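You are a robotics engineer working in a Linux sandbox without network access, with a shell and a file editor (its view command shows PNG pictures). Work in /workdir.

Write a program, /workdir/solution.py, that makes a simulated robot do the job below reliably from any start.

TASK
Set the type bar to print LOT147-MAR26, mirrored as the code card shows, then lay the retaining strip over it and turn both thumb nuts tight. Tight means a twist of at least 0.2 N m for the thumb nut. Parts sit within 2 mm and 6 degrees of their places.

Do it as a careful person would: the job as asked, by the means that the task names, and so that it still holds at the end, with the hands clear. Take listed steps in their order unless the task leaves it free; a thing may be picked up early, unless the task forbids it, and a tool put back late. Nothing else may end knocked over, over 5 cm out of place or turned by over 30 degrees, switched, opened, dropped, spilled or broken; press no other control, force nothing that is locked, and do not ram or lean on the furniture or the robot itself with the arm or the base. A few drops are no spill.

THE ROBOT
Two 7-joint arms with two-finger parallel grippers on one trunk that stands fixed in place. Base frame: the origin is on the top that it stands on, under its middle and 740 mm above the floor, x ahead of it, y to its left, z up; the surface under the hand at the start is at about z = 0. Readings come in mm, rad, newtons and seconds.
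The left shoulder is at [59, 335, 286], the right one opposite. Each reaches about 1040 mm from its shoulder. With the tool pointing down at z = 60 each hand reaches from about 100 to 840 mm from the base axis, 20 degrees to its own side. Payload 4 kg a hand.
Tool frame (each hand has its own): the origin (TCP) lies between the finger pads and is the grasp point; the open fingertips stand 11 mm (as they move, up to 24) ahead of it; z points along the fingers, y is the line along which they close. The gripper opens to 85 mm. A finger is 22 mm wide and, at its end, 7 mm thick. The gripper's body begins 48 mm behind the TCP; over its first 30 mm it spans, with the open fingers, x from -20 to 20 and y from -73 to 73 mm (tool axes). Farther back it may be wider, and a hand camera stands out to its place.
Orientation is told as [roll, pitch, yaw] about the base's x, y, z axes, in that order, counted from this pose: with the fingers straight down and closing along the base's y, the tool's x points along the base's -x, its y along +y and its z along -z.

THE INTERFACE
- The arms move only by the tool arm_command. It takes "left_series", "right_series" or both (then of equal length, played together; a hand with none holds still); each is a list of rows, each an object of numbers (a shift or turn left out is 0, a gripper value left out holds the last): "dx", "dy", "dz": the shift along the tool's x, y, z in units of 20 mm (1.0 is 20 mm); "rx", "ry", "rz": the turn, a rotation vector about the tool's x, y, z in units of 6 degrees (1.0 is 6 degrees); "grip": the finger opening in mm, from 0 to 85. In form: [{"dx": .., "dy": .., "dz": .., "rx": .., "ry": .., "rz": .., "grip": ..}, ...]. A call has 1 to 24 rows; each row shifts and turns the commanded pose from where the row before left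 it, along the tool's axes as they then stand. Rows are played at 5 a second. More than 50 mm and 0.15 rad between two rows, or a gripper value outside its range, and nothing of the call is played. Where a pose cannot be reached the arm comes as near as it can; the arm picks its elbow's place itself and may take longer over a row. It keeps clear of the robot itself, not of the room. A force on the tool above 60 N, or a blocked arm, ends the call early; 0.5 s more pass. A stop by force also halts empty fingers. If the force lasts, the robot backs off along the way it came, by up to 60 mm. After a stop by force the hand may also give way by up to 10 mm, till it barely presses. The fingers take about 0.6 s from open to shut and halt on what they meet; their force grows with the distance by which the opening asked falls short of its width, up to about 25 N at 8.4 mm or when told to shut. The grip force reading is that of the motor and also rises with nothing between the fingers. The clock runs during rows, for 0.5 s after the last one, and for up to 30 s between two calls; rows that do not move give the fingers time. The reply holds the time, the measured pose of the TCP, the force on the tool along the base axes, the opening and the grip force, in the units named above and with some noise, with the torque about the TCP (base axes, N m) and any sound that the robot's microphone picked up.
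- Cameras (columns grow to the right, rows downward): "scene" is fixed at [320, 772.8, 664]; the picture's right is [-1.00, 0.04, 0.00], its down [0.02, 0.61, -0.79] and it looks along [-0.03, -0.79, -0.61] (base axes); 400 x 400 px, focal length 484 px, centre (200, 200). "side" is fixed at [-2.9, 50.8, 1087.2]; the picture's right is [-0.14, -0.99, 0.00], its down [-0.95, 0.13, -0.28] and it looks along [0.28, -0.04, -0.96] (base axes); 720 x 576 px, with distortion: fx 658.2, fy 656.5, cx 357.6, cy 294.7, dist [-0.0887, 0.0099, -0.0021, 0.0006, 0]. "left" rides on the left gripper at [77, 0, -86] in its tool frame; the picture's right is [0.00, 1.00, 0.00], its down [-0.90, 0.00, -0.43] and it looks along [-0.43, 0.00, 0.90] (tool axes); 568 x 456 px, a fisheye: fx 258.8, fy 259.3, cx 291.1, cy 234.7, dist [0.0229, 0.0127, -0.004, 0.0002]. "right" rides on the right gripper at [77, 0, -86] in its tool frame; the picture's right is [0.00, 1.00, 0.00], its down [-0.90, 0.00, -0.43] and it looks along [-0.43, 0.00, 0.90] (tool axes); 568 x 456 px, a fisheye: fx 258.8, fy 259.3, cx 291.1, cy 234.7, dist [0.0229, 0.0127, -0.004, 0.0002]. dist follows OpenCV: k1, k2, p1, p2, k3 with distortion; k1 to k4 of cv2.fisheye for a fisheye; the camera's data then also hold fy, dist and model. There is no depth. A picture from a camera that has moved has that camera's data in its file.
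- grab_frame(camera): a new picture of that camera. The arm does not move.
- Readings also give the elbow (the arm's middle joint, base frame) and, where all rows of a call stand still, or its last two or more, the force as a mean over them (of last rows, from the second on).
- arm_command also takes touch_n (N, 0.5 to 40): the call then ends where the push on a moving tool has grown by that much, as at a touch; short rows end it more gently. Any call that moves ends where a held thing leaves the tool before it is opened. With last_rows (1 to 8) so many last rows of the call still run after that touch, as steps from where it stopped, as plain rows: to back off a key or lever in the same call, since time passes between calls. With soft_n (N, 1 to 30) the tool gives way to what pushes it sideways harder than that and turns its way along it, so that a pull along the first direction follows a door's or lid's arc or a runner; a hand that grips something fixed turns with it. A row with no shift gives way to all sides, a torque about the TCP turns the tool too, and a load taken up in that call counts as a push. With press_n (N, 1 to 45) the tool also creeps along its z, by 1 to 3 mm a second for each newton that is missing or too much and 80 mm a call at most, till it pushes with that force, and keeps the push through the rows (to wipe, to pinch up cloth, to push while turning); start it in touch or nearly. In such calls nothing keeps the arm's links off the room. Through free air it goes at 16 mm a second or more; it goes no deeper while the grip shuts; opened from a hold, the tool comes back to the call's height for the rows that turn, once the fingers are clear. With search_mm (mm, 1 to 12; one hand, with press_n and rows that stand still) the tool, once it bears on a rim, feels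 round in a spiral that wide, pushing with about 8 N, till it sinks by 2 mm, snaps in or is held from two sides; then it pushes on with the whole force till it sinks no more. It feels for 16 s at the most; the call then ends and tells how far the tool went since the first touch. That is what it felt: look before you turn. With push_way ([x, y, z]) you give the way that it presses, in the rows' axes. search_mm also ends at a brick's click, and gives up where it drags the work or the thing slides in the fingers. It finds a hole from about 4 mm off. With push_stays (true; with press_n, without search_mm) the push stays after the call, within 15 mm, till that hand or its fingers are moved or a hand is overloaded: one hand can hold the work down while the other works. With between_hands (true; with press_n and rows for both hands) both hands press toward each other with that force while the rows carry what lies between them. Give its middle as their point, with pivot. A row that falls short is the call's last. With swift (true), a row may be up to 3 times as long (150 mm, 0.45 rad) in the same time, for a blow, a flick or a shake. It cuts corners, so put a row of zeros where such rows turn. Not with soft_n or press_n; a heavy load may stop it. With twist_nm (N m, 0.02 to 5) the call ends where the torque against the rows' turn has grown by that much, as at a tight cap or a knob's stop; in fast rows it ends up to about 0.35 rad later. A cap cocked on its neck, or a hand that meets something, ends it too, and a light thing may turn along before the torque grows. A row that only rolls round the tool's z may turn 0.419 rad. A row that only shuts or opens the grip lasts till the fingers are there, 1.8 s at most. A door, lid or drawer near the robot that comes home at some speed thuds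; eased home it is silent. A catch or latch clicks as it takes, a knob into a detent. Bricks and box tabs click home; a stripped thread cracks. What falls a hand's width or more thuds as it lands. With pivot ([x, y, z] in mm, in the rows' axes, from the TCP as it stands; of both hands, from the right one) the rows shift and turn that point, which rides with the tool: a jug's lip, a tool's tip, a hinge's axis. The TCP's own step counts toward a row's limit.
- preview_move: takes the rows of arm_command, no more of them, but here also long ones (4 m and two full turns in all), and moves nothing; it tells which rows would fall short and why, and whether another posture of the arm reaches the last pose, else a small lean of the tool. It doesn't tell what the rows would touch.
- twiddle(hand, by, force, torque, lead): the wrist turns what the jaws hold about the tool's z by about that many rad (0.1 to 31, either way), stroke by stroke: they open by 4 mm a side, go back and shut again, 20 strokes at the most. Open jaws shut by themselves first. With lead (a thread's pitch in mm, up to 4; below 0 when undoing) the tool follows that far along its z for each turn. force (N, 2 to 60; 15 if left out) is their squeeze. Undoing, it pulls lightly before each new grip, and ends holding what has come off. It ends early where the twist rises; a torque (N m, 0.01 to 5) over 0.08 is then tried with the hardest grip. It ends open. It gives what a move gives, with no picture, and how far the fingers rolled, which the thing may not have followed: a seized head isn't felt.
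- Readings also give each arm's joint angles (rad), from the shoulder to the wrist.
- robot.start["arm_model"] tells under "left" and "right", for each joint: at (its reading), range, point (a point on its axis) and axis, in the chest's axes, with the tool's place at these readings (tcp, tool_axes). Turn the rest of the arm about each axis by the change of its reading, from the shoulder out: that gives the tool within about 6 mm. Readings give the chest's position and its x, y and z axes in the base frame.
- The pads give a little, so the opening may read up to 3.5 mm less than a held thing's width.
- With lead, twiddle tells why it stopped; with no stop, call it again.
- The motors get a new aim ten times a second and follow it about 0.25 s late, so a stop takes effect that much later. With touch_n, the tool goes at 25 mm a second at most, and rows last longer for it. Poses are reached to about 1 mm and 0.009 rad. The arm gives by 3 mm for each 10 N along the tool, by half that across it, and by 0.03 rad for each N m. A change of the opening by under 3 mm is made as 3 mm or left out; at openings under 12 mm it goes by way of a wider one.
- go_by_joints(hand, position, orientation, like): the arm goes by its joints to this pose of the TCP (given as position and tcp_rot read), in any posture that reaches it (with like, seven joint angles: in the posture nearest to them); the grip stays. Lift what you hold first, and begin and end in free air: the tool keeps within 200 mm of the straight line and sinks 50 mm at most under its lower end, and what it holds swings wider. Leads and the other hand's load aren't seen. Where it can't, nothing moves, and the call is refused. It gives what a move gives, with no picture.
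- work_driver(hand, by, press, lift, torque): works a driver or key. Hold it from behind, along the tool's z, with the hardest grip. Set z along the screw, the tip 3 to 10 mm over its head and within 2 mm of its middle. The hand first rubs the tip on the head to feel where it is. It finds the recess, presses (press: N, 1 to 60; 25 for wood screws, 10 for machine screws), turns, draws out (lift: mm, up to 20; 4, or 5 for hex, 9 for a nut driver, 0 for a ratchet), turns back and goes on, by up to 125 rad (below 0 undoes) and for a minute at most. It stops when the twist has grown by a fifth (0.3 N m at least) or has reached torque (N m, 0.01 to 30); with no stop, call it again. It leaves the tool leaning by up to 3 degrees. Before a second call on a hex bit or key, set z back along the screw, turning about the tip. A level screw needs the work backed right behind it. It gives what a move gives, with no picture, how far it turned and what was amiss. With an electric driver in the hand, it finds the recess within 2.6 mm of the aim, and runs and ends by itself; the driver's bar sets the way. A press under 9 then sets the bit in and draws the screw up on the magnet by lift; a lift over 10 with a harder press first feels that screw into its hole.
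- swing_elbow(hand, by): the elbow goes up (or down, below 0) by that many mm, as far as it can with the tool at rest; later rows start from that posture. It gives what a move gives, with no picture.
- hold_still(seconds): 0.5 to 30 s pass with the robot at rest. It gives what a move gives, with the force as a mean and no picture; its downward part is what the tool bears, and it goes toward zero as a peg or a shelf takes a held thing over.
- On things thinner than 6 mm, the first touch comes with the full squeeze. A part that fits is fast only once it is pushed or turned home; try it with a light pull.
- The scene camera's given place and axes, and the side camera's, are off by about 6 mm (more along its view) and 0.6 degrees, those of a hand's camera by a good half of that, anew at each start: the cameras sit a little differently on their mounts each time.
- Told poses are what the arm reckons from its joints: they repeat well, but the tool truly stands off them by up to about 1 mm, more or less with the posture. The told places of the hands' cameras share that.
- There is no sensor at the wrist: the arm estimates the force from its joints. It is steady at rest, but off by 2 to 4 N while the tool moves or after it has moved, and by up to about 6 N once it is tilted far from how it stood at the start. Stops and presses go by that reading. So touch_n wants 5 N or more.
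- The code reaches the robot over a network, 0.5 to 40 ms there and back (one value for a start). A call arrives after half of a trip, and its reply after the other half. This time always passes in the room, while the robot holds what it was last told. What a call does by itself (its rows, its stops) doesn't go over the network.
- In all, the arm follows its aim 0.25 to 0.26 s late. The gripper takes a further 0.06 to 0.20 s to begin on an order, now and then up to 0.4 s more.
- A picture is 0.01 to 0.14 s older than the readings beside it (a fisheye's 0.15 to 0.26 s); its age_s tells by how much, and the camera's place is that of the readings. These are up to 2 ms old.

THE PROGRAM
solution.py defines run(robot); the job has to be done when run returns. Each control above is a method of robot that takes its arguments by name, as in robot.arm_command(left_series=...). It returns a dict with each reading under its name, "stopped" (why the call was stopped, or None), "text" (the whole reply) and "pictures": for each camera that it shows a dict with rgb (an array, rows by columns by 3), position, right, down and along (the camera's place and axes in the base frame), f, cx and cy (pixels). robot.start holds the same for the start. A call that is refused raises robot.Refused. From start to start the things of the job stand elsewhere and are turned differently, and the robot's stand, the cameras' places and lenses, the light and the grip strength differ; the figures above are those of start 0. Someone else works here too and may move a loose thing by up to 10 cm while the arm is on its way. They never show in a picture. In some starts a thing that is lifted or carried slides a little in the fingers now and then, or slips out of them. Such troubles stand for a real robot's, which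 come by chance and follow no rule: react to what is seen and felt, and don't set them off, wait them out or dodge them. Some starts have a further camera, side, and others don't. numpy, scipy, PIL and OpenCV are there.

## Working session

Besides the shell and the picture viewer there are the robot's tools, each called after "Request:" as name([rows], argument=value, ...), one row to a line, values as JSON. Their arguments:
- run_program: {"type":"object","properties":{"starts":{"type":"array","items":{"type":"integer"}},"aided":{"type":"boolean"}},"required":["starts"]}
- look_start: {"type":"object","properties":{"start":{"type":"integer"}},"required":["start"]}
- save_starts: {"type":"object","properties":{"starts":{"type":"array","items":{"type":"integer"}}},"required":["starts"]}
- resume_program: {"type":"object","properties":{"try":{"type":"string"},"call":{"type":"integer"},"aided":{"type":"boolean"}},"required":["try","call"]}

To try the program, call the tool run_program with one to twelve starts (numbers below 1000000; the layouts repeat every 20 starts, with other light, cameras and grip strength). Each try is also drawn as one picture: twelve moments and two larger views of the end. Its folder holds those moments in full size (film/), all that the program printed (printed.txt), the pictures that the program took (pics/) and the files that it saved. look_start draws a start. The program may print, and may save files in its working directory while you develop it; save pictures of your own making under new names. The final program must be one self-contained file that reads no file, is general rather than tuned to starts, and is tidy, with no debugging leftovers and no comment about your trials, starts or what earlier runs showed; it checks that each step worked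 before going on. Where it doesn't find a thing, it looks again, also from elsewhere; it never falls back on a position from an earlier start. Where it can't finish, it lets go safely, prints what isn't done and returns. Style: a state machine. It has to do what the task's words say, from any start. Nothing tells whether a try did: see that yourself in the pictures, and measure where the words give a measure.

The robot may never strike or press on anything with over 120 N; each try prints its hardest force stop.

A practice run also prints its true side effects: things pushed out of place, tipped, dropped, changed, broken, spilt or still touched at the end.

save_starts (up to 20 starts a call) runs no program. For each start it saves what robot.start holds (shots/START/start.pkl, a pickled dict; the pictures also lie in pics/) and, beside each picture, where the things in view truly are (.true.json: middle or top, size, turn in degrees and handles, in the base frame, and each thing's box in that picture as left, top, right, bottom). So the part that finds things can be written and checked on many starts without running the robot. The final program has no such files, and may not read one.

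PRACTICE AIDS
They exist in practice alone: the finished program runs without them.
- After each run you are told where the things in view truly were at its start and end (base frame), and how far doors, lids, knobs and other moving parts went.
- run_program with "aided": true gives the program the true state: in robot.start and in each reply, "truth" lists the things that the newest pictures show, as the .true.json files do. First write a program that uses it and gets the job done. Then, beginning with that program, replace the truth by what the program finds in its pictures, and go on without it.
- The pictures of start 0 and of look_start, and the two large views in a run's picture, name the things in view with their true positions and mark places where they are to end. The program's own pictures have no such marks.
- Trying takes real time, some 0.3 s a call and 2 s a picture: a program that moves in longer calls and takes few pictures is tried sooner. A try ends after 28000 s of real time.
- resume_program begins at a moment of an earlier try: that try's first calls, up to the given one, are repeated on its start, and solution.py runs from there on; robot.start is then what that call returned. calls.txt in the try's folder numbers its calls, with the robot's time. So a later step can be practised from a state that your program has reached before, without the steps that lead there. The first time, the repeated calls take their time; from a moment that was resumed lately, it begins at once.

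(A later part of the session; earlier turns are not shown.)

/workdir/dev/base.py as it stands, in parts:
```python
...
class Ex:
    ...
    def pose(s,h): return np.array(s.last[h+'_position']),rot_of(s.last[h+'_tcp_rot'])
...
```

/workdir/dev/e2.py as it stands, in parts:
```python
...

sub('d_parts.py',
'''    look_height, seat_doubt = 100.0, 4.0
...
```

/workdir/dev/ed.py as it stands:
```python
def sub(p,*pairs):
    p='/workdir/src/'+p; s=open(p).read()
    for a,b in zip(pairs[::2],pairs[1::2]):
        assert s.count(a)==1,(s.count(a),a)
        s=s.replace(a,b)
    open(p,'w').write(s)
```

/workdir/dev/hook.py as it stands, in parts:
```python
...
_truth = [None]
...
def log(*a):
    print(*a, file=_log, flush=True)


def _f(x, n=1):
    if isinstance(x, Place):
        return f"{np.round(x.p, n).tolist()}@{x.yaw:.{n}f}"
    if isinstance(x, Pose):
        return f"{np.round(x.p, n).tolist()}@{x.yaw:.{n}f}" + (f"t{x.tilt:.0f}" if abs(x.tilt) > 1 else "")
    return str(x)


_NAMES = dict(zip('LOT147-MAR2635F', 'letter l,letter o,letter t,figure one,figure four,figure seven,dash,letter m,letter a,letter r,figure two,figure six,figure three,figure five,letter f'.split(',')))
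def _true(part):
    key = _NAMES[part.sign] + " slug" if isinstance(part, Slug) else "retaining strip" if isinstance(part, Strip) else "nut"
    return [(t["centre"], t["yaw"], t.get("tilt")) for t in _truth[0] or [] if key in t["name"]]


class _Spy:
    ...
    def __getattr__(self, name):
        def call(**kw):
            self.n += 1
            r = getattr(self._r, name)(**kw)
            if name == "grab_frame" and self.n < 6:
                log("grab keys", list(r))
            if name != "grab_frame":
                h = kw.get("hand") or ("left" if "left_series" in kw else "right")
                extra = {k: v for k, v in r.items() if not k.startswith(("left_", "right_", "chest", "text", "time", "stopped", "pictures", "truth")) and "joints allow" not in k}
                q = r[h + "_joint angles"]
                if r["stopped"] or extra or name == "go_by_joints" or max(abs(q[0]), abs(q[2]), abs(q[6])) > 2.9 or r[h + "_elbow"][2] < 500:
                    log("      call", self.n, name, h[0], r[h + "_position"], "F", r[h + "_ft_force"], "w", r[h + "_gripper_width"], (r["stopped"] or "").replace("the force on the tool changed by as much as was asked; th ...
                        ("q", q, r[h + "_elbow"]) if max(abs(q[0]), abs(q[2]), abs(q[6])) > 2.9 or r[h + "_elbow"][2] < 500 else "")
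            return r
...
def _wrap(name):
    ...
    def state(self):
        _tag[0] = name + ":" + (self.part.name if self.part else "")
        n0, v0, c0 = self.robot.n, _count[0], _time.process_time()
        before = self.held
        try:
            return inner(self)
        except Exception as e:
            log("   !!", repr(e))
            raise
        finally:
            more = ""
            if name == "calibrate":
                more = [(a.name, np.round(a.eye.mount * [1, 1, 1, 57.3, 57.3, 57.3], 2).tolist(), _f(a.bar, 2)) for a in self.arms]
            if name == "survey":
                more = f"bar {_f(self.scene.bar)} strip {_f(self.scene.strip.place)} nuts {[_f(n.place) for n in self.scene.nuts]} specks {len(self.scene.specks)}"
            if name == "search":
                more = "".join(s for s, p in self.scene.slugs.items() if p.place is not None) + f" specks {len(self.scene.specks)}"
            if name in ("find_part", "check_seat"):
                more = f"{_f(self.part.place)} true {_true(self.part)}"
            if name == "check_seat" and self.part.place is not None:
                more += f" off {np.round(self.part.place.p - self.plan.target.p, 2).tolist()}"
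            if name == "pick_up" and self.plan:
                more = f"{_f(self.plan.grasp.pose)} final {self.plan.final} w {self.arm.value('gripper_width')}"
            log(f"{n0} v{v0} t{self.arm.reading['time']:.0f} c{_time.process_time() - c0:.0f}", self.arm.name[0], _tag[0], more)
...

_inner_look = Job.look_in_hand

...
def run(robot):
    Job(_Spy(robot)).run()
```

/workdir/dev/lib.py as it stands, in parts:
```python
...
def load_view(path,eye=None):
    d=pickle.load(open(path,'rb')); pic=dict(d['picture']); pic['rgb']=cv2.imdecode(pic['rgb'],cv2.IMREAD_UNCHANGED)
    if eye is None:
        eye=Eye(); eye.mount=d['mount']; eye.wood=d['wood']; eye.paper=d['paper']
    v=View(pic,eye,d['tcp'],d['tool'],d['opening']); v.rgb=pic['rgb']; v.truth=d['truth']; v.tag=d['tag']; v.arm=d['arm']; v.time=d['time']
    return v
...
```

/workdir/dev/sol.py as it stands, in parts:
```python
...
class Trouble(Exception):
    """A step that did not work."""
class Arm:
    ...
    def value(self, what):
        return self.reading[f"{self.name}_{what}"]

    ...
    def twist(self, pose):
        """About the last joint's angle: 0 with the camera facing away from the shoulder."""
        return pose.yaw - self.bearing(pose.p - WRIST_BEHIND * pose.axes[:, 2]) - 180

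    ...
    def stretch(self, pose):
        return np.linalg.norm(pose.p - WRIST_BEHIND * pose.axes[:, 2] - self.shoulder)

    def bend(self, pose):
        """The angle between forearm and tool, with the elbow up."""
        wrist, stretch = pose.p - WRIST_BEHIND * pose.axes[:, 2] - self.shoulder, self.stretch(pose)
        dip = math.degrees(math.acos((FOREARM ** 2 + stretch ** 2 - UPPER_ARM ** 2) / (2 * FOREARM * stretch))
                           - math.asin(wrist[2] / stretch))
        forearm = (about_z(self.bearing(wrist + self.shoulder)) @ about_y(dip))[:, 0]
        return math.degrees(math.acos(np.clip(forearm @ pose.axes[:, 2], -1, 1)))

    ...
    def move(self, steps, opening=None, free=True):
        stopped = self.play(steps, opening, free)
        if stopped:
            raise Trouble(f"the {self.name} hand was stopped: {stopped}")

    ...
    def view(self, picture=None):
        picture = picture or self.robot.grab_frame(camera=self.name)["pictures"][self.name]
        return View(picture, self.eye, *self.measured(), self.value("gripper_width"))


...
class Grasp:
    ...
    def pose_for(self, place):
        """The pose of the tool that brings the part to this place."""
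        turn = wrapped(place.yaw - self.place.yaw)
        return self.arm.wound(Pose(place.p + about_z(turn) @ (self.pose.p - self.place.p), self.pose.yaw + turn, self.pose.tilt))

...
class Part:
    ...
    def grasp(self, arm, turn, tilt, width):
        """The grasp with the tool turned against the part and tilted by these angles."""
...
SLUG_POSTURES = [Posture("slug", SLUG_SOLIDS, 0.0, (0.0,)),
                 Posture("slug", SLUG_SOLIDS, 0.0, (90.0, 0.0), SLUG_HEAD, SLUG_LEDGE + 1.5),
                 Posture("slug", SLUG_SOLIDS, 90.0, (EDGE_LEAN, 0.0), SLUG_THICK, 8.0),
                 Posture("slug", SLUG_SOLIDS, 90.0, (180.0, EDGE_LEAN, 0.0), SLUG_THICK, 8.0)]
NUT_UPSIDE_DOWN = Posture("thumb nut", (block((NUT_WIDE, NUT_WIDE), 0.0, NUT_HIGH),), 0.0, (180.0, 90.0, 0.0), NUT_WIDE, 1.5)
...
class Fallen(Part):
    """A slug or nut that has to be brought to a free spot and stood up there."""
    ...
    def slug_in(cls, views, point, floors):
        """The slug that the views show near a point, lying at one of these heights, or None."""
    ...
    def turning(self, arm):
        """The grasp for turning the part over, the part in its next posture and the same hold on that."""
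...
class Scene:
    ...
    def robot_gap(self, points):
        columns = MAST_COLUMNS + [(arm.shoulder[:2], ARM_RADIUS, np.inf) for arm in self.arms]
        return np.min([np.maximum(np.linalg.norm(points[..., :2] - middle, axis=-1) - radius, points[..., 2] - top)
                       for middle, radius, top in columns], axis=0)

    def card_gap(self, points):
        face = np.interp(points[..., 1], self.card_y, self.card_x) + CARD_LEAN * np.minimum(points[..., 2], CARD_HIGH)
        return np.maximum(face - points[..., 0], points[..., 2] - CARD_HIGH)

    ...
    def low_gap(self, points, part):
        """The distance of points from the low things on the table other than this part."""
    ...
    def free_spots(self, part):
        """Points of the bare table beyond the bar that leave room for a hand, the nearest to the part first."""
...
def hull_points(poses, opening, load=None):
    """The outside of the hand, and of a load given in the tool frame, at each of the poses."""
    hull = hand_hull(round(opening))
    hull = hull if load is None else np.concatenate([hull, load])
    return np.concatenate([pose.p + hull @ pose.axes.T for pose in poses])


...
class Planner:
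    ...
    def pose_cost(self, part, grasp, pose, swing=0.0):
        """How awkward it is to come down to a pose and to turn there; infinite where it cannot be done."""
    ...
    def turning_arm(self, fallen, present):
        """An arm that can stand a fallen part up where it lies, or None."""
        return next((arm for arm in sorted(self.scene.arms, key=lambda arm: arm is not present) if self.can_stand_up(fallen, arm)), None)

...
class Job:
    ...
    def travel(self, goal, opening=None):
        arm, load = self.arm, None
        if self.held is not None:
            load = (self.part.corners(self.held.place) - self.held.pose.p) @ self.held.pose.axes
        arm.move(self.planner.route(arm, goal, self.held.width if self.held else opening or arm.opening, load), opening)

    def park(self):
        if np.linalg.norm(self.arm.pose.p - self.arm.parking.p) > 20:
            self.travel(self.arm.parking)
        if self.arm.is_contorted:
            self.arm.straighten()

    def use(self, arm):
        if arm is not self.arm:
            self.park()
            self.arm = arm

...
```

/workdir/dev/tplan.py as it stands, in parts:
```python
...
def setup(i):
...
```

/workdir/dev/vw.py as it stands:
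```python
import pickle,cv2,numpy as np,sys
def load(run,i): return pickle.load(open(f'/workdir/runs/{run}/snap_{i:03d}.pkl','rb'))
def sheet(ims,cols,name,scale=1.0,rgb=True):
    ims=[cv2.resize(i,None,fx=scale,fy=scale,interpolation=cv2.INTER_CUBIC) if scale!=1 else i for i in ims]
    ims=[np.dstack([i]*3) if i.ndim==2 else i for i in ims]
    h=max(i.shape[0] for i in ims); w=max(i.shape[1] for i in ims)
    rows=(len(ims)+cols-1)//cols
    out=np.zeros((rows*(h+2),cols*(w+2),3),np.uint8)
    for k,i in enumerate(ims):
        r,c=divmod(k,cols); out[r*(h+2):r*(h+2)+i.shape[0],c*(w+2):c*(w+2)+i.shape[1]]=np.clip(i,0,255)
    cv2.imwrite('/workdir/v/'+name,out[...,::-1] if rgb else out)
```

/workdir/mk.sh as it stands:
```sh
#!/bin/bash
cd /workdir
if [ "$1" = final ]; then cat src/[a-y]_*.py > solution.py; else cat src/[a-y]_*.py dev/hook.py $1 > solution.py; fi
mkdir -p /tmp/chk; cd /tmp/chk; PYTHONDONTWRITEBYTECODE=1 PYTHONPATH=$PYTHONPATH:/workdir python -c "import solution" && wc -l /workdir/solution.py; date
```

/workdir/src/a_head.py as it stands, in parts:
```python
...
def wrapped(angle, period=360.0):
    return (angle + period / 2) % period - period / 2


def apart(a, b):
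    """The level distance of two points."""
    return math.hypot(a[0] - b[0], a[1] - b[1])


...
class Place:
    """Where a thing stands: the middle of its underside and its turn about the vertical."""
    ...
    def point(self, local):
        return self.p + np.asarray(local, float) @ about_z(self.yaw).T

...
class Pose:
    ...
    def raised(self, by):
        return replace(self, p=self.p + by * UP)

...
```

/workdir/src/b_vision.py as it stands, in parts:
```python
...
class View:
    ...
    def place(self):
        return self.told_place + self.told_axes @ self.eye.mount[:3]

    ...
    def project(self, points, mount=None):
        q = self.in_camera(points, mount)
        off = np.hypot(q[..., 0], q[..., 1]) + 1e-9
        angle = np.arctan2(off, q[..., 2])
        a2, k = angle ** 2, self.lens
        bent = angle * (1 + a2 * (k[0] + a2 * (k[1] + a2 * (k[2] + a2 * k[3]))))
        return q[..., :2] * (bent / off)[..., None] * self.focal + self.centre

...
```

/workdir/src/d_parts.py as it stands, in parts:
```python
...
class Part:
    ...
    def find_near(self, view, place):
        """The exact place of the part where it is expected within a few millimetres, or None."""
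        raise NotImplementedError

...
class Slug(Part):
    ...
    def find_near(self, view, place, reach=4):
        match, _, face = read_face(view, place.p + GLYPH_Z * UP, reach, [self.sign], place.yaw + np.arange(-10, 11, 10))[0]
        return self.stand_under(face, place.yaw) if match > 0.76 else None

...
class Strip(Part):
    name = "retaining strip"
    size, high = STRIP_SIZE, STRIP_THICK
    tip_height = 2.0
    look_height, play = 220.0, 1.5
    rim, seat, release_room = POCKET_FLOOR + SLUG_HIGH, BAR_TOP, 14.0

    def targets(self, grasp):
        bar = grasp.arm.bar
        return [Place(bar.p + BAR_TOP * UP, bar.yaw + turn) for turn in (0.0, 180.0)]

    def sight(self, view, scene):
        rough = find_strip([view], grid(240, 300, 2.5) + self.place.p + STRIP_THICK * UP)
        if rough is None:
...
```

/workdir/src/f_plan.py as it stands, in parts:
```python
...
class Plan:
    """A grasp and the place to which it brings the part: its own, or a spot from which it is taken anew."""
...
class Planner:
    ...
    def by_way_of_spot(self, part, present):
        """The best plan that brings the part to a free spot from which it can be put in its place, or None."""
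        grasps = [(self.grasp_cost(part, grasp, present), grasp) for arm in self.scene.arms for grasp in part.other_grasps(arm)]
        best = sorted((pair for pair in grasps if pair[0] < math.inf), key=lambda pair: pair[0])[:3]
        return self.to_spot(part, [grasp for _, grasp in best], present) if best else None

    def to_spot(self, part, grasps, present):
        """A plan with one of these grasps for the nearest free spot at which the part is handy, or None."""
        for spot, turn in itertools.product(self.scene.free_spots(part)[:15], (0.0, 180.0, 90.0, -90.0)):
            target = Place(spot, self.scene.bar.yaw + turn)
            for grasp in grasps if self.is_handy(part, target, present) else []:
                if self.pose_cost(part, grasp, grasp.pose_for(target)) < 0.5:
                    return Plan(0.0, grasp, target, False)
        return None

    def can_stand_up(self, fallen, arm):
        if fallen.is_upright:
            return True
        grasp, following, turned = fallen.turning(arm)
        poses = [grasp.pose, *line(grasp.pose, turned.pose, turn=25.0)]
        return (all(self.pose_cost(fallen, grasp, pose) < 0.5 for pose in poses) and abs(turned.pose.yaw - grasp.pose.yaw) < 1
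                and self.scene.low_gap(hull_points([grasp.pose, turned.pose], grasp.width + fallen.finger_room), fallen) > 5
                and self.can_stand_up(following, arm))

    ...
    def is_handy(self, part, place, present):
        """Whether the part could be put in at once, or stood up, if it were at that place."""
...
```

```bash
            self.plan = self.planner.to_spot(self.part, [self.held], arm) or Plan(0.0, self.held, self.part.place, False)
            return self.set_down
        self.free_hand()
        return self.check_seat if self.plan is not None and self.plan.final else self.survey

    def give_up(self):
        """Lets go only of what has a support: a free spot, or else whatever lies below."""
        with suppress(*self.failures):
            if self.recover() == self.set_down:
                self.set_down()
        with suppress(*self.failures):
            if self.holds_part():
                self.arm.lower(self.arm.pose.p[2])
            self.free_hand()
        return self.finish()

    def finish(self):
        with suppress(*self.failures):
            self.park()
        missing = [f"the {part.name} is not in place" for part in self.scene.steps if not part.done] + self.doubts
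        print("Not done: " + ", ".join(missing) if missing else "Done: the type is set and clamped.")
        return None


def run(robot):
    Job(robot).run()
EOF
python - <<'EOF'
from ed import sub
sub('f_plan.py','''    def second_look(self, part, grasp, first):''','''    def second_look(self, part, arm, grasp, first):''',
'''        arm, yaws = grasp.arm, grasp.arm.pose.yaw + np.array([0.0, 90.0, -90.0])
        over = [] if grasp.pose.tilt else''','''        yaws = arm.pose.yaw + np.array([0.0, 90.0, -90.0])
        over = [] if grasp.pose.tilt or grasp.arm is not arm else''')
EOF
sed -i 's/second_look(part,g,/second_look(part,arm,g,/; s/sc.trays.append(sl.place)/sc.tray_points.append(sl.place.p); sc.rest=sc.strip.place/; s/def __init__(s,i): s.start=/Refused=KeyError\n    def __init__(s,i): s.start=/' tplan.py
time python tplan.py | cut -c1-330
```

```text
0 2s 1055 L:l-17>-20 O:l-19>-21 T:l103>-22 1:l-72>-23 4:r9>-22t-15* 4:r62>27 7:r10>26 -:l-93>-26 M:l-85>-27 A:l-97>-29 R:r-104>22 2:l-13>148c1.1 6:l-87>-34 ret:l-45>-25 rig:l-102>16 lef:l-9>-2
1 3s 1212 L:r-42>-124c1.1 O:r-27>-84t-15* O:r-100>-127 T:l105>-23 1:l-71>-24 4:r-26>-135 7:l-90>-25 -:l-89>-26 M:l-83>-27 A:l-91>-28 R:r-35>66t-15* R:r80>35 2:r-20>55t-30* 2:r80>34 6:l-83>-32 ret:l-42>-25 rig:r72>67t-15* rig:l-4>15 lef:l22>1
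2 2s 977 L:r84>47 O:r76>45 T:l115>-25 1:l-64>-26 4:r94>39 7:l-80>-28 -:l-81>-29 M:l-75>-30 A:l-82>-32 R:r-99>31 2:r-104>30 6:l-75>-36 ret:l-45>-28 rig:l-18>13 lef:l18>-4
3 2s 1009 L:l1>-18 O:l-1>-19 T:l142>-20 1:l-41>-20 4:r22>-15t-15* 4:r70>31 7:l-50>-22 -:l-54>-23 M:l-51>-24 A:l-50>-25 R:l2>154c1.0 2:l6>153c1.1 6:l-50>-29 ret:l-41>-22 rig:l-30>18 lef:l42>4
4 2s 1016 L:r98>47 O:r92>45 T:l101>-25 1:l-75>-26 4:r110>39 7:l-93>-28 -:l-90>-29 M:l-86>-30 A:l-94>-32 R:r-85>31 2:r-88>30 6:l-86>-36 ret:l-45>-28 rig:l20>13 lef:r47>62
5 3s 1280 L:r61>57t-15* L:l-24>-17 O:r-15>-13t-15* O:l-24>-17 T:l138>-18c1.0 1:l-45>-18 4:r5>-13t-15* 4:r72>37 7:r18>35 -:r31>33 M:l-56>-21 A:r24>29 R:r-108>28 2:l140>-24c1.0 6:l-56>-25 ret:l-38>-20 rig:l-26>19 lef:l-26>8
6 2s 970 L:r74>41 O:l-26>-27 T:l97>-28 1:l-79>-29 4:l-21>-30 7:l-97>-31 -:l-93>-33 M:l-90>-34 A:l-97>-36 R:r-111>28 2:r-118>27 6:l-89>-41 ret:l-49>-32 rig:l-50>11 lef:l-42>-10
7 3s 1048 L:l-22>-23 O:l-24>-24 T:l101>-25c1.0 1:l-74>-26 4:l-20>-27 7:l-3>21t-15* 7:l-64>-28 -:l-94>-30 M:l-87>-32 A:l-99>-33 R:r-116>19 2:l-19>142c1.1 6:l-88>-40 ret:l-50>-29 rig:l24>14 lef:l-42>-31t15* lef:r63>52
8 2s 977 L:r102>56 O:r97>53 T:l118>-23 1:l-61>-24 4:r114>45 7:l-76>-25 -:l-77>-26 M:l-72>-27 A:l-78>-28 R:r-82>35 2:r-84>34 6:l-72>-32 ret:l-42>-25 rig:l16>15 lef:l-13>1
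9 2s 1027 L:r112>47 O:r109>45 T:l109>-25 1:l-69>-26 4:r126>39 7:l-85>-28 -:l-84>-29 M:l-80>-30 A:l-85>-31 R:r-73>31 2:r-72>30 6:l-79>-36 ret:l-45>-28 rig:r124>88 lef:r109>62
10 2s 1069 L:r77>47 O:r66>45 T:l80>-25 1:l-92>-26 4:r-1>-41t-15* 4:r42>39 7:l-115>-28 -:l-110>-29 M:l-105>-30 A:l-116>-32 R:r-108>31 2:r-114>30 6:l-105>-36 ret:l-45>-28 rig:r87>88 lef:r133>62
11 2s 998 L:r100>47 O:r94>45 T:r34>-137 1:l-55>-26 4:r112>39 7:r27>37 -:l-75>-29 M:l-67>-30 A:r32>32 R:r-84>31 2:r-86>30 6:l-68>-36 ret:l-45>-28 rig:l-4>13 lef:l-13>-4
12 2s 1044 L:r71>47 O:r61>45 T:l114>-25 1:l-64>-26 4:r78>39 7:l-79>-28 -:l-79>-29 M:l-75>-30 A:l-80>-32 R:r-112>31 2:r-118>30 6:l-74>-36 ret:l-45>-28 rig:l49>13 lef:r50>62
13 2s 997 L:r121>47 O:r119>45 T:l105>-25 1:l-71>-26 4:r134>39 7:l-91>-28 -:l-91>-29 M:l-84>-30 A:l-94>-31 R:r-63>31 2:r-61>30 6:l-85>-36 ret:l-45>-28 rig:l-61>13 lef:l-34>-4
14 2s 1051 L:l-10>-18 O:l-12>-19 T:l129>-20 1:l-52>-20 4:r18>-33t-15* 4:r49>31 7:l-64>-22 -:l-66>-23 M:l-62>-24 A:l-65>-25 R:l-9>154c1.0 2:l-6>153c1.2 6:l-61>-29 ret:l-41>-22 rig:l-28>18 lef:l64>37t-15* lef:l16>4
15 2s 1073 L:r2>-16t-15* L:r68>39 O:l-23>-19 T:l119>-20 1:l-60>-20 4:r17>-16t-15* 4:r68>31 7:l-76>-22 -:l-78>-23 M:l-72>-24 A:l-78>-25 R:l-20>154c1.1 2:l-17>153c1.2 6:l-72>-29 ret:l-41>-22 rig:l33>18 lef:l-109>4
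16 2s 967 L:l-4>-14 O:l-6>-15 T:l107>-15 1:l-69>-16 4:l-4>-17 7:r13>18 -:l-89>-18 M:l-82>-19 A:l-92>-20 R:l-3>159c1.1 2:l1>157c1.3 6:l-83>-24 ret:l-41>-18 rig:l-24>22 lef:r-19>48
17 2s 1023 L:r107>47 O:r103>45 T:r38>-137 1:l-46>-26 4:r120>39 7:r31>37 -:r42>35 M:l-57>-30 A:r35>32 R:r-78>31 2:r-78>30 6:l-58>-36 ret:l-45>-28 rig:r120>88 lef:r67>62
18 2s 1055 L:r95>35 O:l-3>-30 T:l100>-31 1:l-76>-33 4:r111>30 7:l-93>-36 -:l-91>-37 M:l-87>-39 A:l-94>-41 R:r-90>25 2:l4>134 6:l93>132 ret:l-54>-36 rig:l-22>8 lef:r50>57
19 2s 1016 L:l22>-18 O:l19>-19 T:l111>-20 1:l-66>-20 4:r-25>-94t-15* 4:r68>31 7:l-83>-22 -:l-82>-23 M:l-77>-24 A:l-84>-25 R:l25>154c1.0 2:l27>153c1.2 6:l-77>-29 ret:l-41>-22 rig:l-109>18 lef:r18>56
real	0m54.887s
user	0m51.715s
sys	0m1.346s
```

```bash
cd /workdir/dev; cat > t30.py <<'EOF'
from lib import *
import time
V={i:load_view(f'/workdir/runs/015_start44/view_{i:03d}.pkl') for i in (35,42,50,57,64,72)}
for i,v in V.items(): print(i,v.arm,np.round(v.place),[(t['centre'],t['yaw'],t.get('tilt')) for t in v.truth if 'letter t' in t['name']])
c=np.array([t['centre'] for t in V[35].truth if 'letter t' in t['name']][0],float)
for pair in [(35,50),(35,57),(42,64),(35,)]:
    t0=time.time(); vs=[V[i] for i in pair]
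    f=Fallen.slug_in(vs,c+[8,-9,0],[0,4])
    print(pair,f and (f.posture.leans,f.posture.spin,f.place),time.time()-t0)
ims=[]
for i in (35,50,57):
    v=V[i]; im=cv2.resize(v.rgb,None,fx=4,fy=4,interpolation=cv2.INTER_CUBIC)
    for s in f.posture.solids:
        cv2.polylines(im,[cv2.convexHull(np.int32((v.project(f.place.point(s))+.5)*4))],True,(255,0,0),1)
    u=np.int32(v.project(c)*4); ims.append(im[u[1]-150:u[1]+150,u[0]-150:u[0]+150])
sheet(ims,3,'a.png')
EOF
python t30.py
cat > tfall.py <<'EOF'
from tplan import *
rng=np.random.default_rng(int(sys.argv[1]) if sys.argv[1:] else 0)
for i in range(20):
    j=setup(i); sc=j.scene; out=[]; t0=time.time()
    for arm in j.arms: j.use(arm); j.park()
    for k in range(5):
        po=(SLUG_POSTURES[1:]+[NUT_UPSIDE_DOWN,SLUG_POSTURES[1]])[k]
        while True:
            p=np.array([rng.uniform(130,480),rng.uniform(-350,350),0]); f=Fallen(po,Place(p,rng.uniform(0,360)))
            if sc.low_gap(p,f)>20 and sc.card_gap(p)>30 and sc.robot_gap(p)>60: break
        try:
            plan=j.planner.plan(f,j.arm); a=j.planner.turning_arm(Fallen(po,plan.target),plan.grasp.arm)
            f=Fallen(po,plan.target); s=f'{k}:{plan.grasp.arm.name[0]}{a.name[0]}{np.round(plan.target.p[:2]-sc.bar.p[:2]).astype(int).tolist()}@{plan.target.yaw:.0f}'
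            j.use(a)
            while not f.is_upright:
                g,nx,tn=f.turning(a); j.part=f; j.travel(g.pose.raised(30),40); a.pose=g.pose.raised(48); j.part,j.held=nx,tn; j.top=0; j.travel(tn.pose_for(tn.place).raised(16)); j.held=None; a.pose=tn.pose.raised(30); f=nx
                s+=f' tw{a.twist(g.pose):.0f}>{a.twist(tn.pose):.0f}b{a.bend(g.pose):.0f}>{a.bend(tn.pose):.0f}'
            j.park(); out.append(s)
        except Trouble as e: out.append(f'{k}:!!{np.round(p)}{e}'); j.held=None; j.arm.pose=j.arm.parking
    print(i,'%.0fs'%(time.time()-t0),' | '.join(out))
for po in SLUG_POSTURES[1:]+[NUT_UPSIDE_DOWN]:
    f=Fallen(po,Place(np.zeros(3),0))
    while not f.is_upright:
        g,nx,tn=f.turning(j.arms[0]); print(f.posture.leans,np.round(f.size,1),round(f.high,1),np.round(g.pose.p,1),np.round(tn.pose.p,1),tn.pose.tilt); f=nx
EOF
python tfall.py | cut -c1-300
```

```text
35 left [390.  49. 206.] [([391.0, 59.0, 7.0], -155.0, 90)]
42 left [391.  51. 207.] [([391.0, 59.0, 7.0], -155.0, 90)]
50 left [390.  49. 206.] [([391.0, 59.0, 7.0], -155.0, 90)]
57 left [391.  50. 206.] [([391.0, 59.0, 7.0], -155.0, 90)]
64 left [391.  51. 206.] [([391.0, 59.0, 7.0], -155.0, 90)]
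72 left [391.  48. 207.] [([391.0, 59.0, 7.0], -155.0, 90)]
(35, 50) ((90.0, 0.0), 0.0, Place(p=array([392.,  59.,   0.]), yaw=205)) 6.887134790420532
(35, 57) ((90.0, 0.0), 0.0, Place(p=array([392.,  59.,   0.]), yaw=205)) 7.066035509109497
(42, 64) ((90.0, 0.0), 0.0, Place(p=array([392.,  59.,   0.]), yaw=205)) 7.398093223571777
(35,) ((90.0, 0.0), 0.0, Place(p=array([392.,  59.,   0.]), yaw=205)) 3.600045680999756
0 2s 0:rr[130, -180]@-90 tw114>40b53>57 | 1:rl[100, 90]@90 tw-98>-29b56>74 | 2:lr[100, -30]@-90 tw85>30b60>62 tw84>26b60>82 | 3:rr[100, 90]@-90 tw60>23b62>92 tw61>23b62>90 | 4:rr[130, -180]@-90 tw114>40b53>57
1 2s 0:rr[100, 150]@-90 tw72>28b58>89 | 1:rr[100, -60]@-90 tw109>38b54>68 | 2:rr[100, -60]@-90 tw110>44b54>50 tw109>38b54>68 | 3:rr[100, 150]@-90 tw70>28b58>88 tw72>28b58>86 | 4:rr[100, 150]@-90 tw72>28b58>89
2 2s 0:rr[100, -60]@90 tw-149>-96b90>34 | 1:rr[100, 90]@-90 tw73>27b58>97 | 2:rr[100, 90]@-90 tw73>31b58>74 tw73>27b58>97 | 3:rr[100, -90]@90 tw-147>-90b85>34 tw-147>-91b86>34 | 4:rr[100, 120]@-90 tw68>27b58>92
3 2s 0:rr[100, 120]@-90 tw65>23b63>89 | 1:rr[100, 90]@-90 tw70>23b63>94 | 2:rr[100, 60]@-90 tw77>28b62>67 tw76>24b62>89 | 3:lr[100, 120]@-90 tw63>23b63>88 tw64>24b63>87 | 4:lr[100, 120]@-90 tw65>23b63>89
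4 2s 0:ll[100, 120]@-90 tw151>103b96>33 | 1:rr[100, 90]@-90 tw73>27b58>97 | 2:rr[100, 0]@-90 tw90>36b57>62 tw89>31b57>82 | 3:rr[100, 90]@-90 tw72>29b58>86 tw73>29b58>85 | 4:rr[100, 120]@-90 tw68>27b58>92
5 2s 0:rr[100, 150]@-90 tw68>24b63>85 | 1:lr[100, 0]@-90 tw100>29b55>73 | 2:lr[100, 150]@-90 tw68>26b63>72 tw68>23b63>96 | 3:rr[100, 150]@-90 tw67>24b63>84 tw68>24b63>83 | 4:ll[100, 0]@90 tw-59>-22b62>95
6 2s 0:rr[100, -120]@90 tw-148>-94b89>34 | 1:rr[100, -120]@90 tw-148>-88b88>42 | 2:rr[100, -90]@90 tw-150>-108b93>25 tw-149>-93b93>42 | 3:ll[100, 150]@-90 tw146>88b83>34 tw146>89b84>34 | 4:rr[100, -120]@90 tw-148>-94b89>34
7 2s 0:rl[100, 150]@-90 tw148>77b75>34 | 1:rr[100, -90]@-90 tw87>26b60>81 | 2:rr[100, -90]@-90 tw88>31b59>60 tw87>26b60>81 | 3:rl[100, -150]@90 tw-58>-22b62>94 tw-59>-23b62>92 | 4:lr[100, 30]@-90 tw63>23b63>91
8 2s 0:rr[100, 30]@-90 tw94>34b56>71 | 1:rr[100, 30]@-90 tw93>32b56>79 | 2:rr[100, 30]@-90 tw94>37b56>60 tw93>32b56>79 | 3:rr[100, -60]@-90 tw108>40b54>59 tw110>41b54>58 | 4:lr[100, 30]@-90 tw94>34b56>71
9 2s 0:rr[100, 60]@-90 tw79>30b58>82 | 1:rr[100, -60]@-90 tw100>35b55>74 | 2:rr[100, 90]@-90 tw73>31b58>74 tw73>27b58>97 | 3:rl[100, 60]@90 tw-81>-31b58>78 tw-82>-31b58>77 | 4:ll[100, 120]@-90 tw151>103b96>33
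10 2s 0:rl[100, 150]@-90 tw149>97b92>34 | 1:rl[100, 150]@-90 tw149>92b91>42 | 2:ll[100, 150]@-90 tw149>106b92>25 tw149>92b91>42 | 3:lr[100, 60]@-90 tw77>30b58>81 tw79>30b58>80 | 4:rr[100, 60]@-90 tw79>30b58>82
11 2s 0:ll[100, 150]@-90 tw149>97b92>34 | 1:lr[100, -120]@90 tw-145>-79b81>42 | 2:rr[100, -120]@90 tw-145>-94b82>27 tw-145>-79b81>42 | 3:rr[100, -120]@90 tw-145>-84b81>35 tw-145>-85b82>35 | 4:rl[100, 150]@-90 tw149>97b92>34
12 2s 0:rl[100, 180]@-90 tw148>92b87>34 | 1:lr[100, -30]@-90 tw95>33b56>78 | 2:rr[100, -30]@-90 tw95>38b56>58 tw95>33b56>78 | 3:lr[100, -30]@-90 tw94>35b56>69 tw95>35b56>68 | 4:rr[100, -90]@90 tw-147>-90b86>35
13 2s 0:rl[100, 150]@-90 tw149>97b92>34 | 1:lr[100, -120]@90 tw-145>-79b81>42 | 2:ll[100, 120]@-90 tw151>111b96>24 tw150>97b96>42 | 3:ll[100, 120]@-90 tw150>103b95>33 tw150>104b96>33 | 4:lr[100, -90]@90 tw-147>-90b86>35
14 2s 0:rl[100, -60]@90 tw-58>-22b62>97 | 1:lr[100, 60]@-90 tw76>24b62>89 | 2:rr[100, -30]@-90 tw97>33b56>56 tw96>28b56>75 | 3:rr[100, 0]@-90 tw88>28b59>70 tw90>29b59>69 | 4:rr[100, 150]@-90 tw59>22b62>95
15 2s 0:lr[100, 120]@-90 tw65>23b63>89 | 1:ll[100, 90]@90 tw-87>-26b60>81 | 2:lr[100, 60]@-90 tw77>28b62>67 tw76>24b62>89 | 3:rr[100, 0]@-90 tw88>28b59>70 tw90>29b59>69 | 4:rr[100, -150]@90 tw-148>-77b75>34
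16 2s 0:lr[100, 120]@-90 tw50>18b68>96 | 1:!![ 315. -191.    0.]no hand can take the fallen slug | 2:!![198. 330.   0.]no hand can take the fallen slug | 3:rr[100, 120]@-90 tw49>18b68>95 tw50>18b68>93 | 4:rr[100, 120]@-90 tw50>18b68>96
17 2s 0:lr[100, 60]@-90 tw79>30b58>82 | 1:rr[100, 60]@-90 tw78>29b58>92 | 2:rr[100, -120]@90 tw-145>-94b82>27 tw-145>-79b81>42 | 3:rr[100, 60]@-90 tw77>30b58>81 tw79>30b58>80 | 4:rr[100, 60]@-90 tw79>30b58>82
18 2s 0:rr[100, -180]@90 tw-148>-92b87>34 | 1:rr[100, -120]@-90 tw93>32b56>79 | 2:rr[100, -180]@90 tw-148>-101b87>26 tw-147>-86b87>42 | 3:rl[100, 120]@-90 tw145>84b81>35 tw145>85b82>35 | 4:lr[100, -60]@-90 tw82>31b58>79
19 2s 0:lr[100, 150]@-90 tw59>22b62>95 | 1:!![341.  11.   0.]no hand can take the fallen slug | 2:rr[100, 60]@-90 tw77>28b62>67 tw76>24b62>89 | 3:lr[100, -180]@90 tw-146>-70b70>33 tw-146>-72b71>33 | 4:rr[100, -150]@90 tw-148>-77b75>34
(90.0, 0.0) [34. 24.] 14.0 [22.9  0.  24.3] [-17.3   0.   39.9] -34.0
(97.76516601842533, 0.0) [36.5 14. ] 25.4 [18.6  0.  24.2] [-15.4   0.   33.5] -41.76516601842533
(180.0, 97.76516601842533, 0.0) [24. 14.] 34.0 [22.7  0.  24.2] [-3.9  0.  34.7] -26.234833981574667
(97.76516601842533, 0.0) [36.5 14. ] 25.4 [18.6  0.  24.2] [-15.4   0.   33.5] -41.76516601842533
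(180.0, 90.0, 0.0) [26. 26.] 12.0 [14.6  0.  24.1] [-18.1   0.   27.6] -34.0
(90.0, 0.0) [12. 26.] 26.0 [21.6  0.  24.1] [-11.1   0.   27.6] -34.0
```

View /workdir/v/a.png

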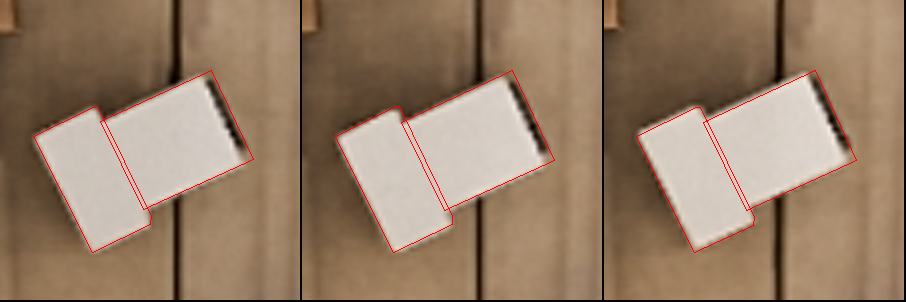

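```bash
cd /workdir/dev; cat > t31.py <<'EOF'
from tplan import *
for i in (16,19):
    j=setup(i); sc=j.scene; P=j.planner
    for arm in j.arms: j.use(arm); j.park()
    print(i,sc.bar.p,[np.round(s-sc.bar.p).tolist()[:2] for s in sc.free_spots(Fallen(SLUG_POSTURES[2],sc.bar))], np.round(sc.card_x[::30]))
    for y in (-120,-60,0,60,120):
      for yaw in (-90,90):
        for a in j.arms:
            f=Fallen(SLUG_POSTURES[2],Place(sc.bar.p+[100,y,0],yaw)); g,nx,tn=f.turning(a)
            if abs(a.twist(g.pose))<140: print(y,yaw,a.name,[(round(a.twist(p)),round(a.stretch(p)),round(a.bend(p)) if 110<a.stretch(p)<730 else -1,round(P.pose_cost(f,g,p),2),round(sc.low_gap(hull_points([p],30),f))) for p in (g.pose,tn.pose)])
EOF
python t31.py
```

```text
16 [165.   0.   0.] [[100.0, -0.0], [100.0, 30.0], [100.0, -30.0], [100.0, 60.0], [100.0, -60.0], [100.0, 90.0], [100.0, 120.0], [100.0, 150.0], [100.0, 180.0]] [500. 446. 435. 432. 430. 428. 425. 426. 507. 498. 487. 478. 467. 460.
 519. 598.]
-120 -90 right [(108, 233, 53, inf, -2), (25, 478, 68, 0.0, 3)]
-120 90 left [(-50, 284, 68, 0.0, 1), (-17, 702, 109, inf, -2)]
-60 -90 right [(91, 223, 62, inf, 2), (23, 533, 76, 0.0, 18)]
-60 90 left [(-61, 251, 71, inf, 8), (-19, 645, 95, 0.0, -1)]
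0 -90 right [(75, 230, 69, inf, 8), (20, 589, 85, 0.0, 18)]
0 90 left [(-75, 230, 69, inf, 8), (-20, 589, 85, 0.0, 14)]
60 -90 right [(61, 251, 71, inf, 8), (19, 645, 95, 0.0, 17)]
60 90 left [(-91, 223, 62, inf, 8), (-23, 533, 76, 0.0, 18)]
120 -90 right [(50, 284, 68, 0.0, 8), (17, 703, 109, inf, 6)]
120 90 left [(-108, 233, 53, inf, 2), (-25, 478, 68, 0.0, 18)]
19 [215. -50.   0.] [[100.0, 0.0], [100.0, 30.0], [100.0, -30.0], [100.0, 60.0], [100.0, -60.0], [100.0, 90.0], [100.0, -90.0], [100.0, 120.0], [100.0, -120.0], [100.0, 150.0], [100.0, -150.0], [100.0, -180.0], [130.0, -180.0]] [576. 548. 525. 503. 480. 457. 447. 522. 505. 505. 505. 505. 505. 506.
 564. 640.]
-120 -90 right [(114, 294, 51, 0.0, 9), (34, 460, 64, 0.0, 18)]
-120 90 left [(-49, 351, 58, 0.0, 8), (-19, 765, -1, inf, 11)]
-60 -90 right [(102, 276, 54, np.float64(0.01), 8), (30, 510, 71, 0.0, 18)]
-60 90 left [(-57, 316, 62, 0.0, 8), (-21, 709, 110, inf, 18)]
0 -90 right [(89, 270, 59, np.float64(0.1), 8), (27, 563, 79, 0.0, 18)]
0 90 left [(-68, 290, 63, 0.0, 8), (-23, 654, 96, 0.0, 18)]
60 -90 right [(76, 278, 62, np.float64(0.0), 8), (24, 617, 89, 0.0, 14)]
60 90 left [(-80, 274, 61, np.float64(0.03), 8), (-25, 599, 85, 0.0, 18)]
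120 -90 right [(64, 298, 63, 0.0, 8), (22, 672, 100, inf, 6)]
120 90 left [(-93, 270, 57, np.float64(0.09), -4), (-28, 545, 77, 0.0, 18)]
```

```bash
cd /workdir/dev; python - <<'EOF'
from ed import sub
sub('f_plan.py',
'key=lambda pair: pair[0])[:3]','key=lambda pair: pair[0])[:8]',
'''        for spot, turn in itertools.product(self.scene.free_spots(part)[:15], (0.0, 180.0, 90.0, -90.0)):
''','''        spots = self.scene.free_spots(part)
        for turns in ((0.0, 180.0, 90.0, -90.0), (15.0, 165.0, 30.0, 150.0)):
            for spot, turn in itertools.product(spots, turns):
''',
'''            target = Place(spot, self.scene.bar.yaw + turn)
            for grasp in grasps if self.is_handy(part, target, present) else []:
                if self.pose_cost(part, grasp, grasp.pose_for(target)) < 0.5:
                    return Plan(0.0, grasp, target, False)
''','''                target = Place(spot, self.scene.bar.yaw + turn)
                for grasp in grasps if self.is_handy(part, target, present) else []:
                    pose = grasp.pose_for(target)
                    if (self.pose_cost(part, grasp, pose) < 0.5
                            and self.scene.low_gap(hull_points([pose], grasp.width + part.release_room), part) > 3):
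                        return Plan(0.0, grasp, target, False)
''',
'''self.pose_cost(fallen, grasp, pose) < 0.5 for pose in poses) and''','''self.pose_cost(fallen, grasp, pose) < 0.5 for pose in poses) and abs(arm.twist(grasp.pose)) < 135
                and''',
''' abs(turned.pose.yaw - grasp.pose.yaw) < 1
                and self''',''' self''')
EOF
sed -n 95,150p ../src/f_plan.py; for s in 0 1; do python tfall.py $s | grep -o '^[0-9]* [0-9]*s\|[0-9]:!![^|]*' | tr '\n' ' '; done
```

```text
        return cost + (abs(grasp.pose.yaw - arm.pose.yaw) / 900 if arm is present else 0.3) - arm.side * part.place.p[1] / 1000

    def direct(self, part, present):
        """The best plan that puts the part in its place at once, or None."""
        plans = []
        for grasp in (grasp for arm in self.scene.arms for grasp in part.grasps(arm)):
            cost = self.grasp_cost(part, grasp, present)
            for target in part.targets(grasp) if cost < math.inf else []:
                pose = grasp.pose_for(target)
                turning = abs(pose.yaw - grasp.pose.yaw) / 900
                plans.append(Plan(cost + turning + self.pose_cost(part, grasp, pose, part.swing), grasp, target, True))
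        return min((plan for plan in plans if plan.cost < math.inf), key=lambda plan: plan.cost, default=None)

    def by_way_of_spot(self, part, present):
        """The best plan that brings the part to a free spot from which it can be put in its place, or None."""
        grasps = [(self.grasp_cost(part, grasp, present), grasp) for arm in self.scene.arms for grasp in part.other_grasps(arm)]
        best = sorted((pair for pair in grasps if pair[0] < math.inf), key=lambda pair: pair[0])[:8]
        return self.to_spot(part, [grasp for _, grasp in best], present) if best else None

    def to_spot(self, part, grasps, present):
        """A plan with one of these grasps for the nearest free spot at which the part is handy, or None."""
        spots = self.scene.free_spots(part)
        for turns in ((0.0, 180.0, 90.0, -90.0), (15.0, 165.0, 30.0, 150.0)):
            for spot, turn in itertools.product(spots, turns):
                target = Place(spot, self.scene.bar.yaw + turn)
                for grasp in grasps if self.is_handy(part, target, present) else []:
                    pose = grasp.pose_for(target)
                    if (self.pose_cost(part, grasp, pose) < 0.5
                            and self.scene.low_gap(hull_points([pose], grasp.width + part.release_room), part) > 3):
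                        return Plan(0.0, grasp, target, False)
        return None

    def can_stand_up(self, fallen, arm):
        if fallen.is_upright:
            return True
        grasp, following, turned = fallen.turning(arm)
        poses = [grasp.pose, *line(grasp.pose, turned.pose, turn=25.0)]
        return (all(self.pose_cost(fallen, grasp, pose) < 0.5 for pose in poses) and abs(arm.twist(grasp.pose)) < 135
                and self.scene.low_gap(hull_points([grasp.pose, turned.pose], grasp.width + fallen.finger_room), fallen) > 5
                and self.can_stand_up(following, arm))

    def turning_arm(self, fallen, present):
        """An arm that can stand a fallen part up where it lies, or None."""
        return next((arm for arm in sorted(self.scene.arms, key=lambda arm: arm is not present) if self.can_stand_up(fallen, arm)), None)

    def is_handy(self, part, place, present):
        """Whether the part could be put in at once, or stood up, if it were at that place."""
        if isinstance(part, Fallen):
            return self.turning_arm(Fallen(part.posture, place), present) is not None
        actual, part.place = part.place, place
        plan = self.direct(part, present)
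        part.place = actual
        return plan is not None

    def plan(self, part, present):
        plan = self.direct(part, present) or self.by_way_of_spot(part, present)
0 2s 1 2s 2 2s 3 2s 4 2s 5 2s 6 3s 7 4s 8 4s 9 3s 10 4s 11 4s 12 2s 13 3s 14 3s 15 3s 16 3s 17 3s 18 4s 19 3s 1:!![341.  11.   0.]no hand can take the fallen slug  0 2s 1 3s 2 3s 3 4s 4 4s 5 3s 6 5s 7 5s 8 2s 9 2s 10 3s 11 3s 12 2s 0:!![ 421. -226.    0.]no hand can take the fallen slug  13 2s 14 3s 15 2s 16 3s 17 2s 18 3s 19 3s 
```

```bash
cd /workdir/dev; python - <<'EOF'
from ed import sub
sub('d_parts.py','''    tip_height = 2.0

    def __init__(self, posture''','''    tip_height, finger_room = 2.0, 13.0

    def __init__(self, posture''')
s=open('hook.py').read()
s=s.replace('''    key = _NAMES[part.sign]''','''    if isinstance(part, Fallen):
        return [(t["name"], t["centre"], t["yaw"], t.get("tilt")) for t in _truth[0] or [] if apart(t["centre"], part.place.p) < 30]
    key = _NAMES[part.sign]''')
s=s.replace('''            if name == "check_seat" and self.part.place is not None:
                more += f" off {np.round(self.part.place.p - self.plan.target.p, 2).tolist()}"
''','''            if name in ("examine", "set_down", "turn_over") and isinstance(self.part, Fallen):
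                more = f"{self.part.posture.leans} {_f(self.part.place)} {_f(self.arm.pose)} q {self.arm.value('joint angles')} true {_true(self.part)}"
            if name == "tighten":
                more = "".join(_proofs); _proofs.clear()
                self.arm.view(); more += f" true {_true(self.part)}"
''')
s=s.replace('''specks {len(self.scene.specks)}"
            if name in ("find''','''specks {len(self.scene.specks)} lumps {[np.round(l[:2]).tolist() for l in self.scene.lumps]}"
            if name in ("find''')
a=s.index('_inner_look = Job.look_in_hand'); b=s.index('def run(robot)')
s=s[:a]+'''_proofs = []


def _spy(owner, name, tell):
    inner = getattr(owner, name) if not isinstance(owner, dict) else owner[name]

    def outer(*a, **k):
        r = inner(*a, **k)
        tell(r, *a)
        return r
    if isinstance(owner, dict):
        owner[name] = outer
    else:
        setattr(owner, name, outer)


for _c in (Slug, Strip, Nut):
    _spy(_c, "find_in_hand", lambda r, s, v, e: log(f"      in hand exp {_f(e)} moved {r and np.round((r.p - e.p) @ v.tool, 2).tolist()} {r and round(wrapped(r.yaw - e.yaw), 1)} true {_true(s)}"))
    _spy(_c, "sits_at", lambda r, s, v, e: log(f"      sits {r} target {_f(e)} seen {_f(s.find_near(v, e))}"))
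_spy(Job, "nut_resists", lambda r, *a: _proofs.append("X" if r else "."))
_spy(globals(), "unevenness", lambda r, *a: log(f"      unevenness {r:.3f}"))
_spy(globals(), "fit_silhouette", lambda r, *a: log(f"      silhouette {r[0]:.0f} {r[1]:.2f} {r[2]} {_f(r[3])}"))
_spy(globals(), "fit_strip", lambda r, *a: log(f"      strip {_f(r[0])} {np.round(r[1], 1)} {r[2]:.2f}"))
for _name in "recover survey calibrate search examine find_part pick_up carry put_in check_seat set_down turn_over run_down tighten give_up finish".split():
    _wrap(_name)


'''+s[b:]
s=s.replace('''def run(robot):
    Job(_Spy(robot)).run()''','''def run(robot):
    Job(_Spy(robot)).run()
''')
s=s.replace('''            log("   !!", repr(e))
''','''            log("   !!", repr(e) if isinstance(e, Trouble) else __import__("traceback").format_exc()[-700:])
''')
s=s.replace('''and "joints allow" not in k}''','''and "joints allow" not in k and "head pan" not in k}''')
s=s.replace('''or r[h + "_elbow"][2] < 500:
                    log''','''or r[h + "_elbow"][2] < 400:
                    log''')
open('hook.py','w').write(s)
EOF
cat > exd.py <<'EOF'

_begin, _carry = Job.begin, Job.carry
_rng = np.random.default_rng(int(abs(__import__("time").time() * 1000)) % 100000)
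_dropped = {}


def _b(self):
    self.scene.steps = self.scene.steps[:3] + self.scene.steps[-3:-1]
    return _begin(self)


def _c(self):
    part, arm = self.part, self.arm
    if isinstance(part, Strip) or _dropped.get(part.name, 0) >= (2 if isinstance(part, Nut) else 1):
        return _carry(self)
    _dropped[part.name] = _dropped.get(part.name, 0) + 1
    goal = self.held.pose_for(self.plan.target).raised(HOVER - self.plan.target.p[2])
    route = self.planner.route(arm, goal, self.held.width)
    start = arm.pose
    far = _rng.uniform(60, 130)
    k = next((i for i, p in enumerate(route) if apart(p.p, start.p) > far), len(route) // 2)
    log("   DROP at", _f(route[k]))
    if k > 1:
        arm.move(route[:k - 1])
    arm.move(route[max(0, k - 1):k + 4], 45.0)
    raise Trouble("dropped on purpose")


Job.begin, Job.carry = _b, _c
EOF
cd ..; ./mk.sh dev/exd.py
```

```text
1895 /workdir/solution.py
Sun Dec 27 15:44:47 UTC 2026
```

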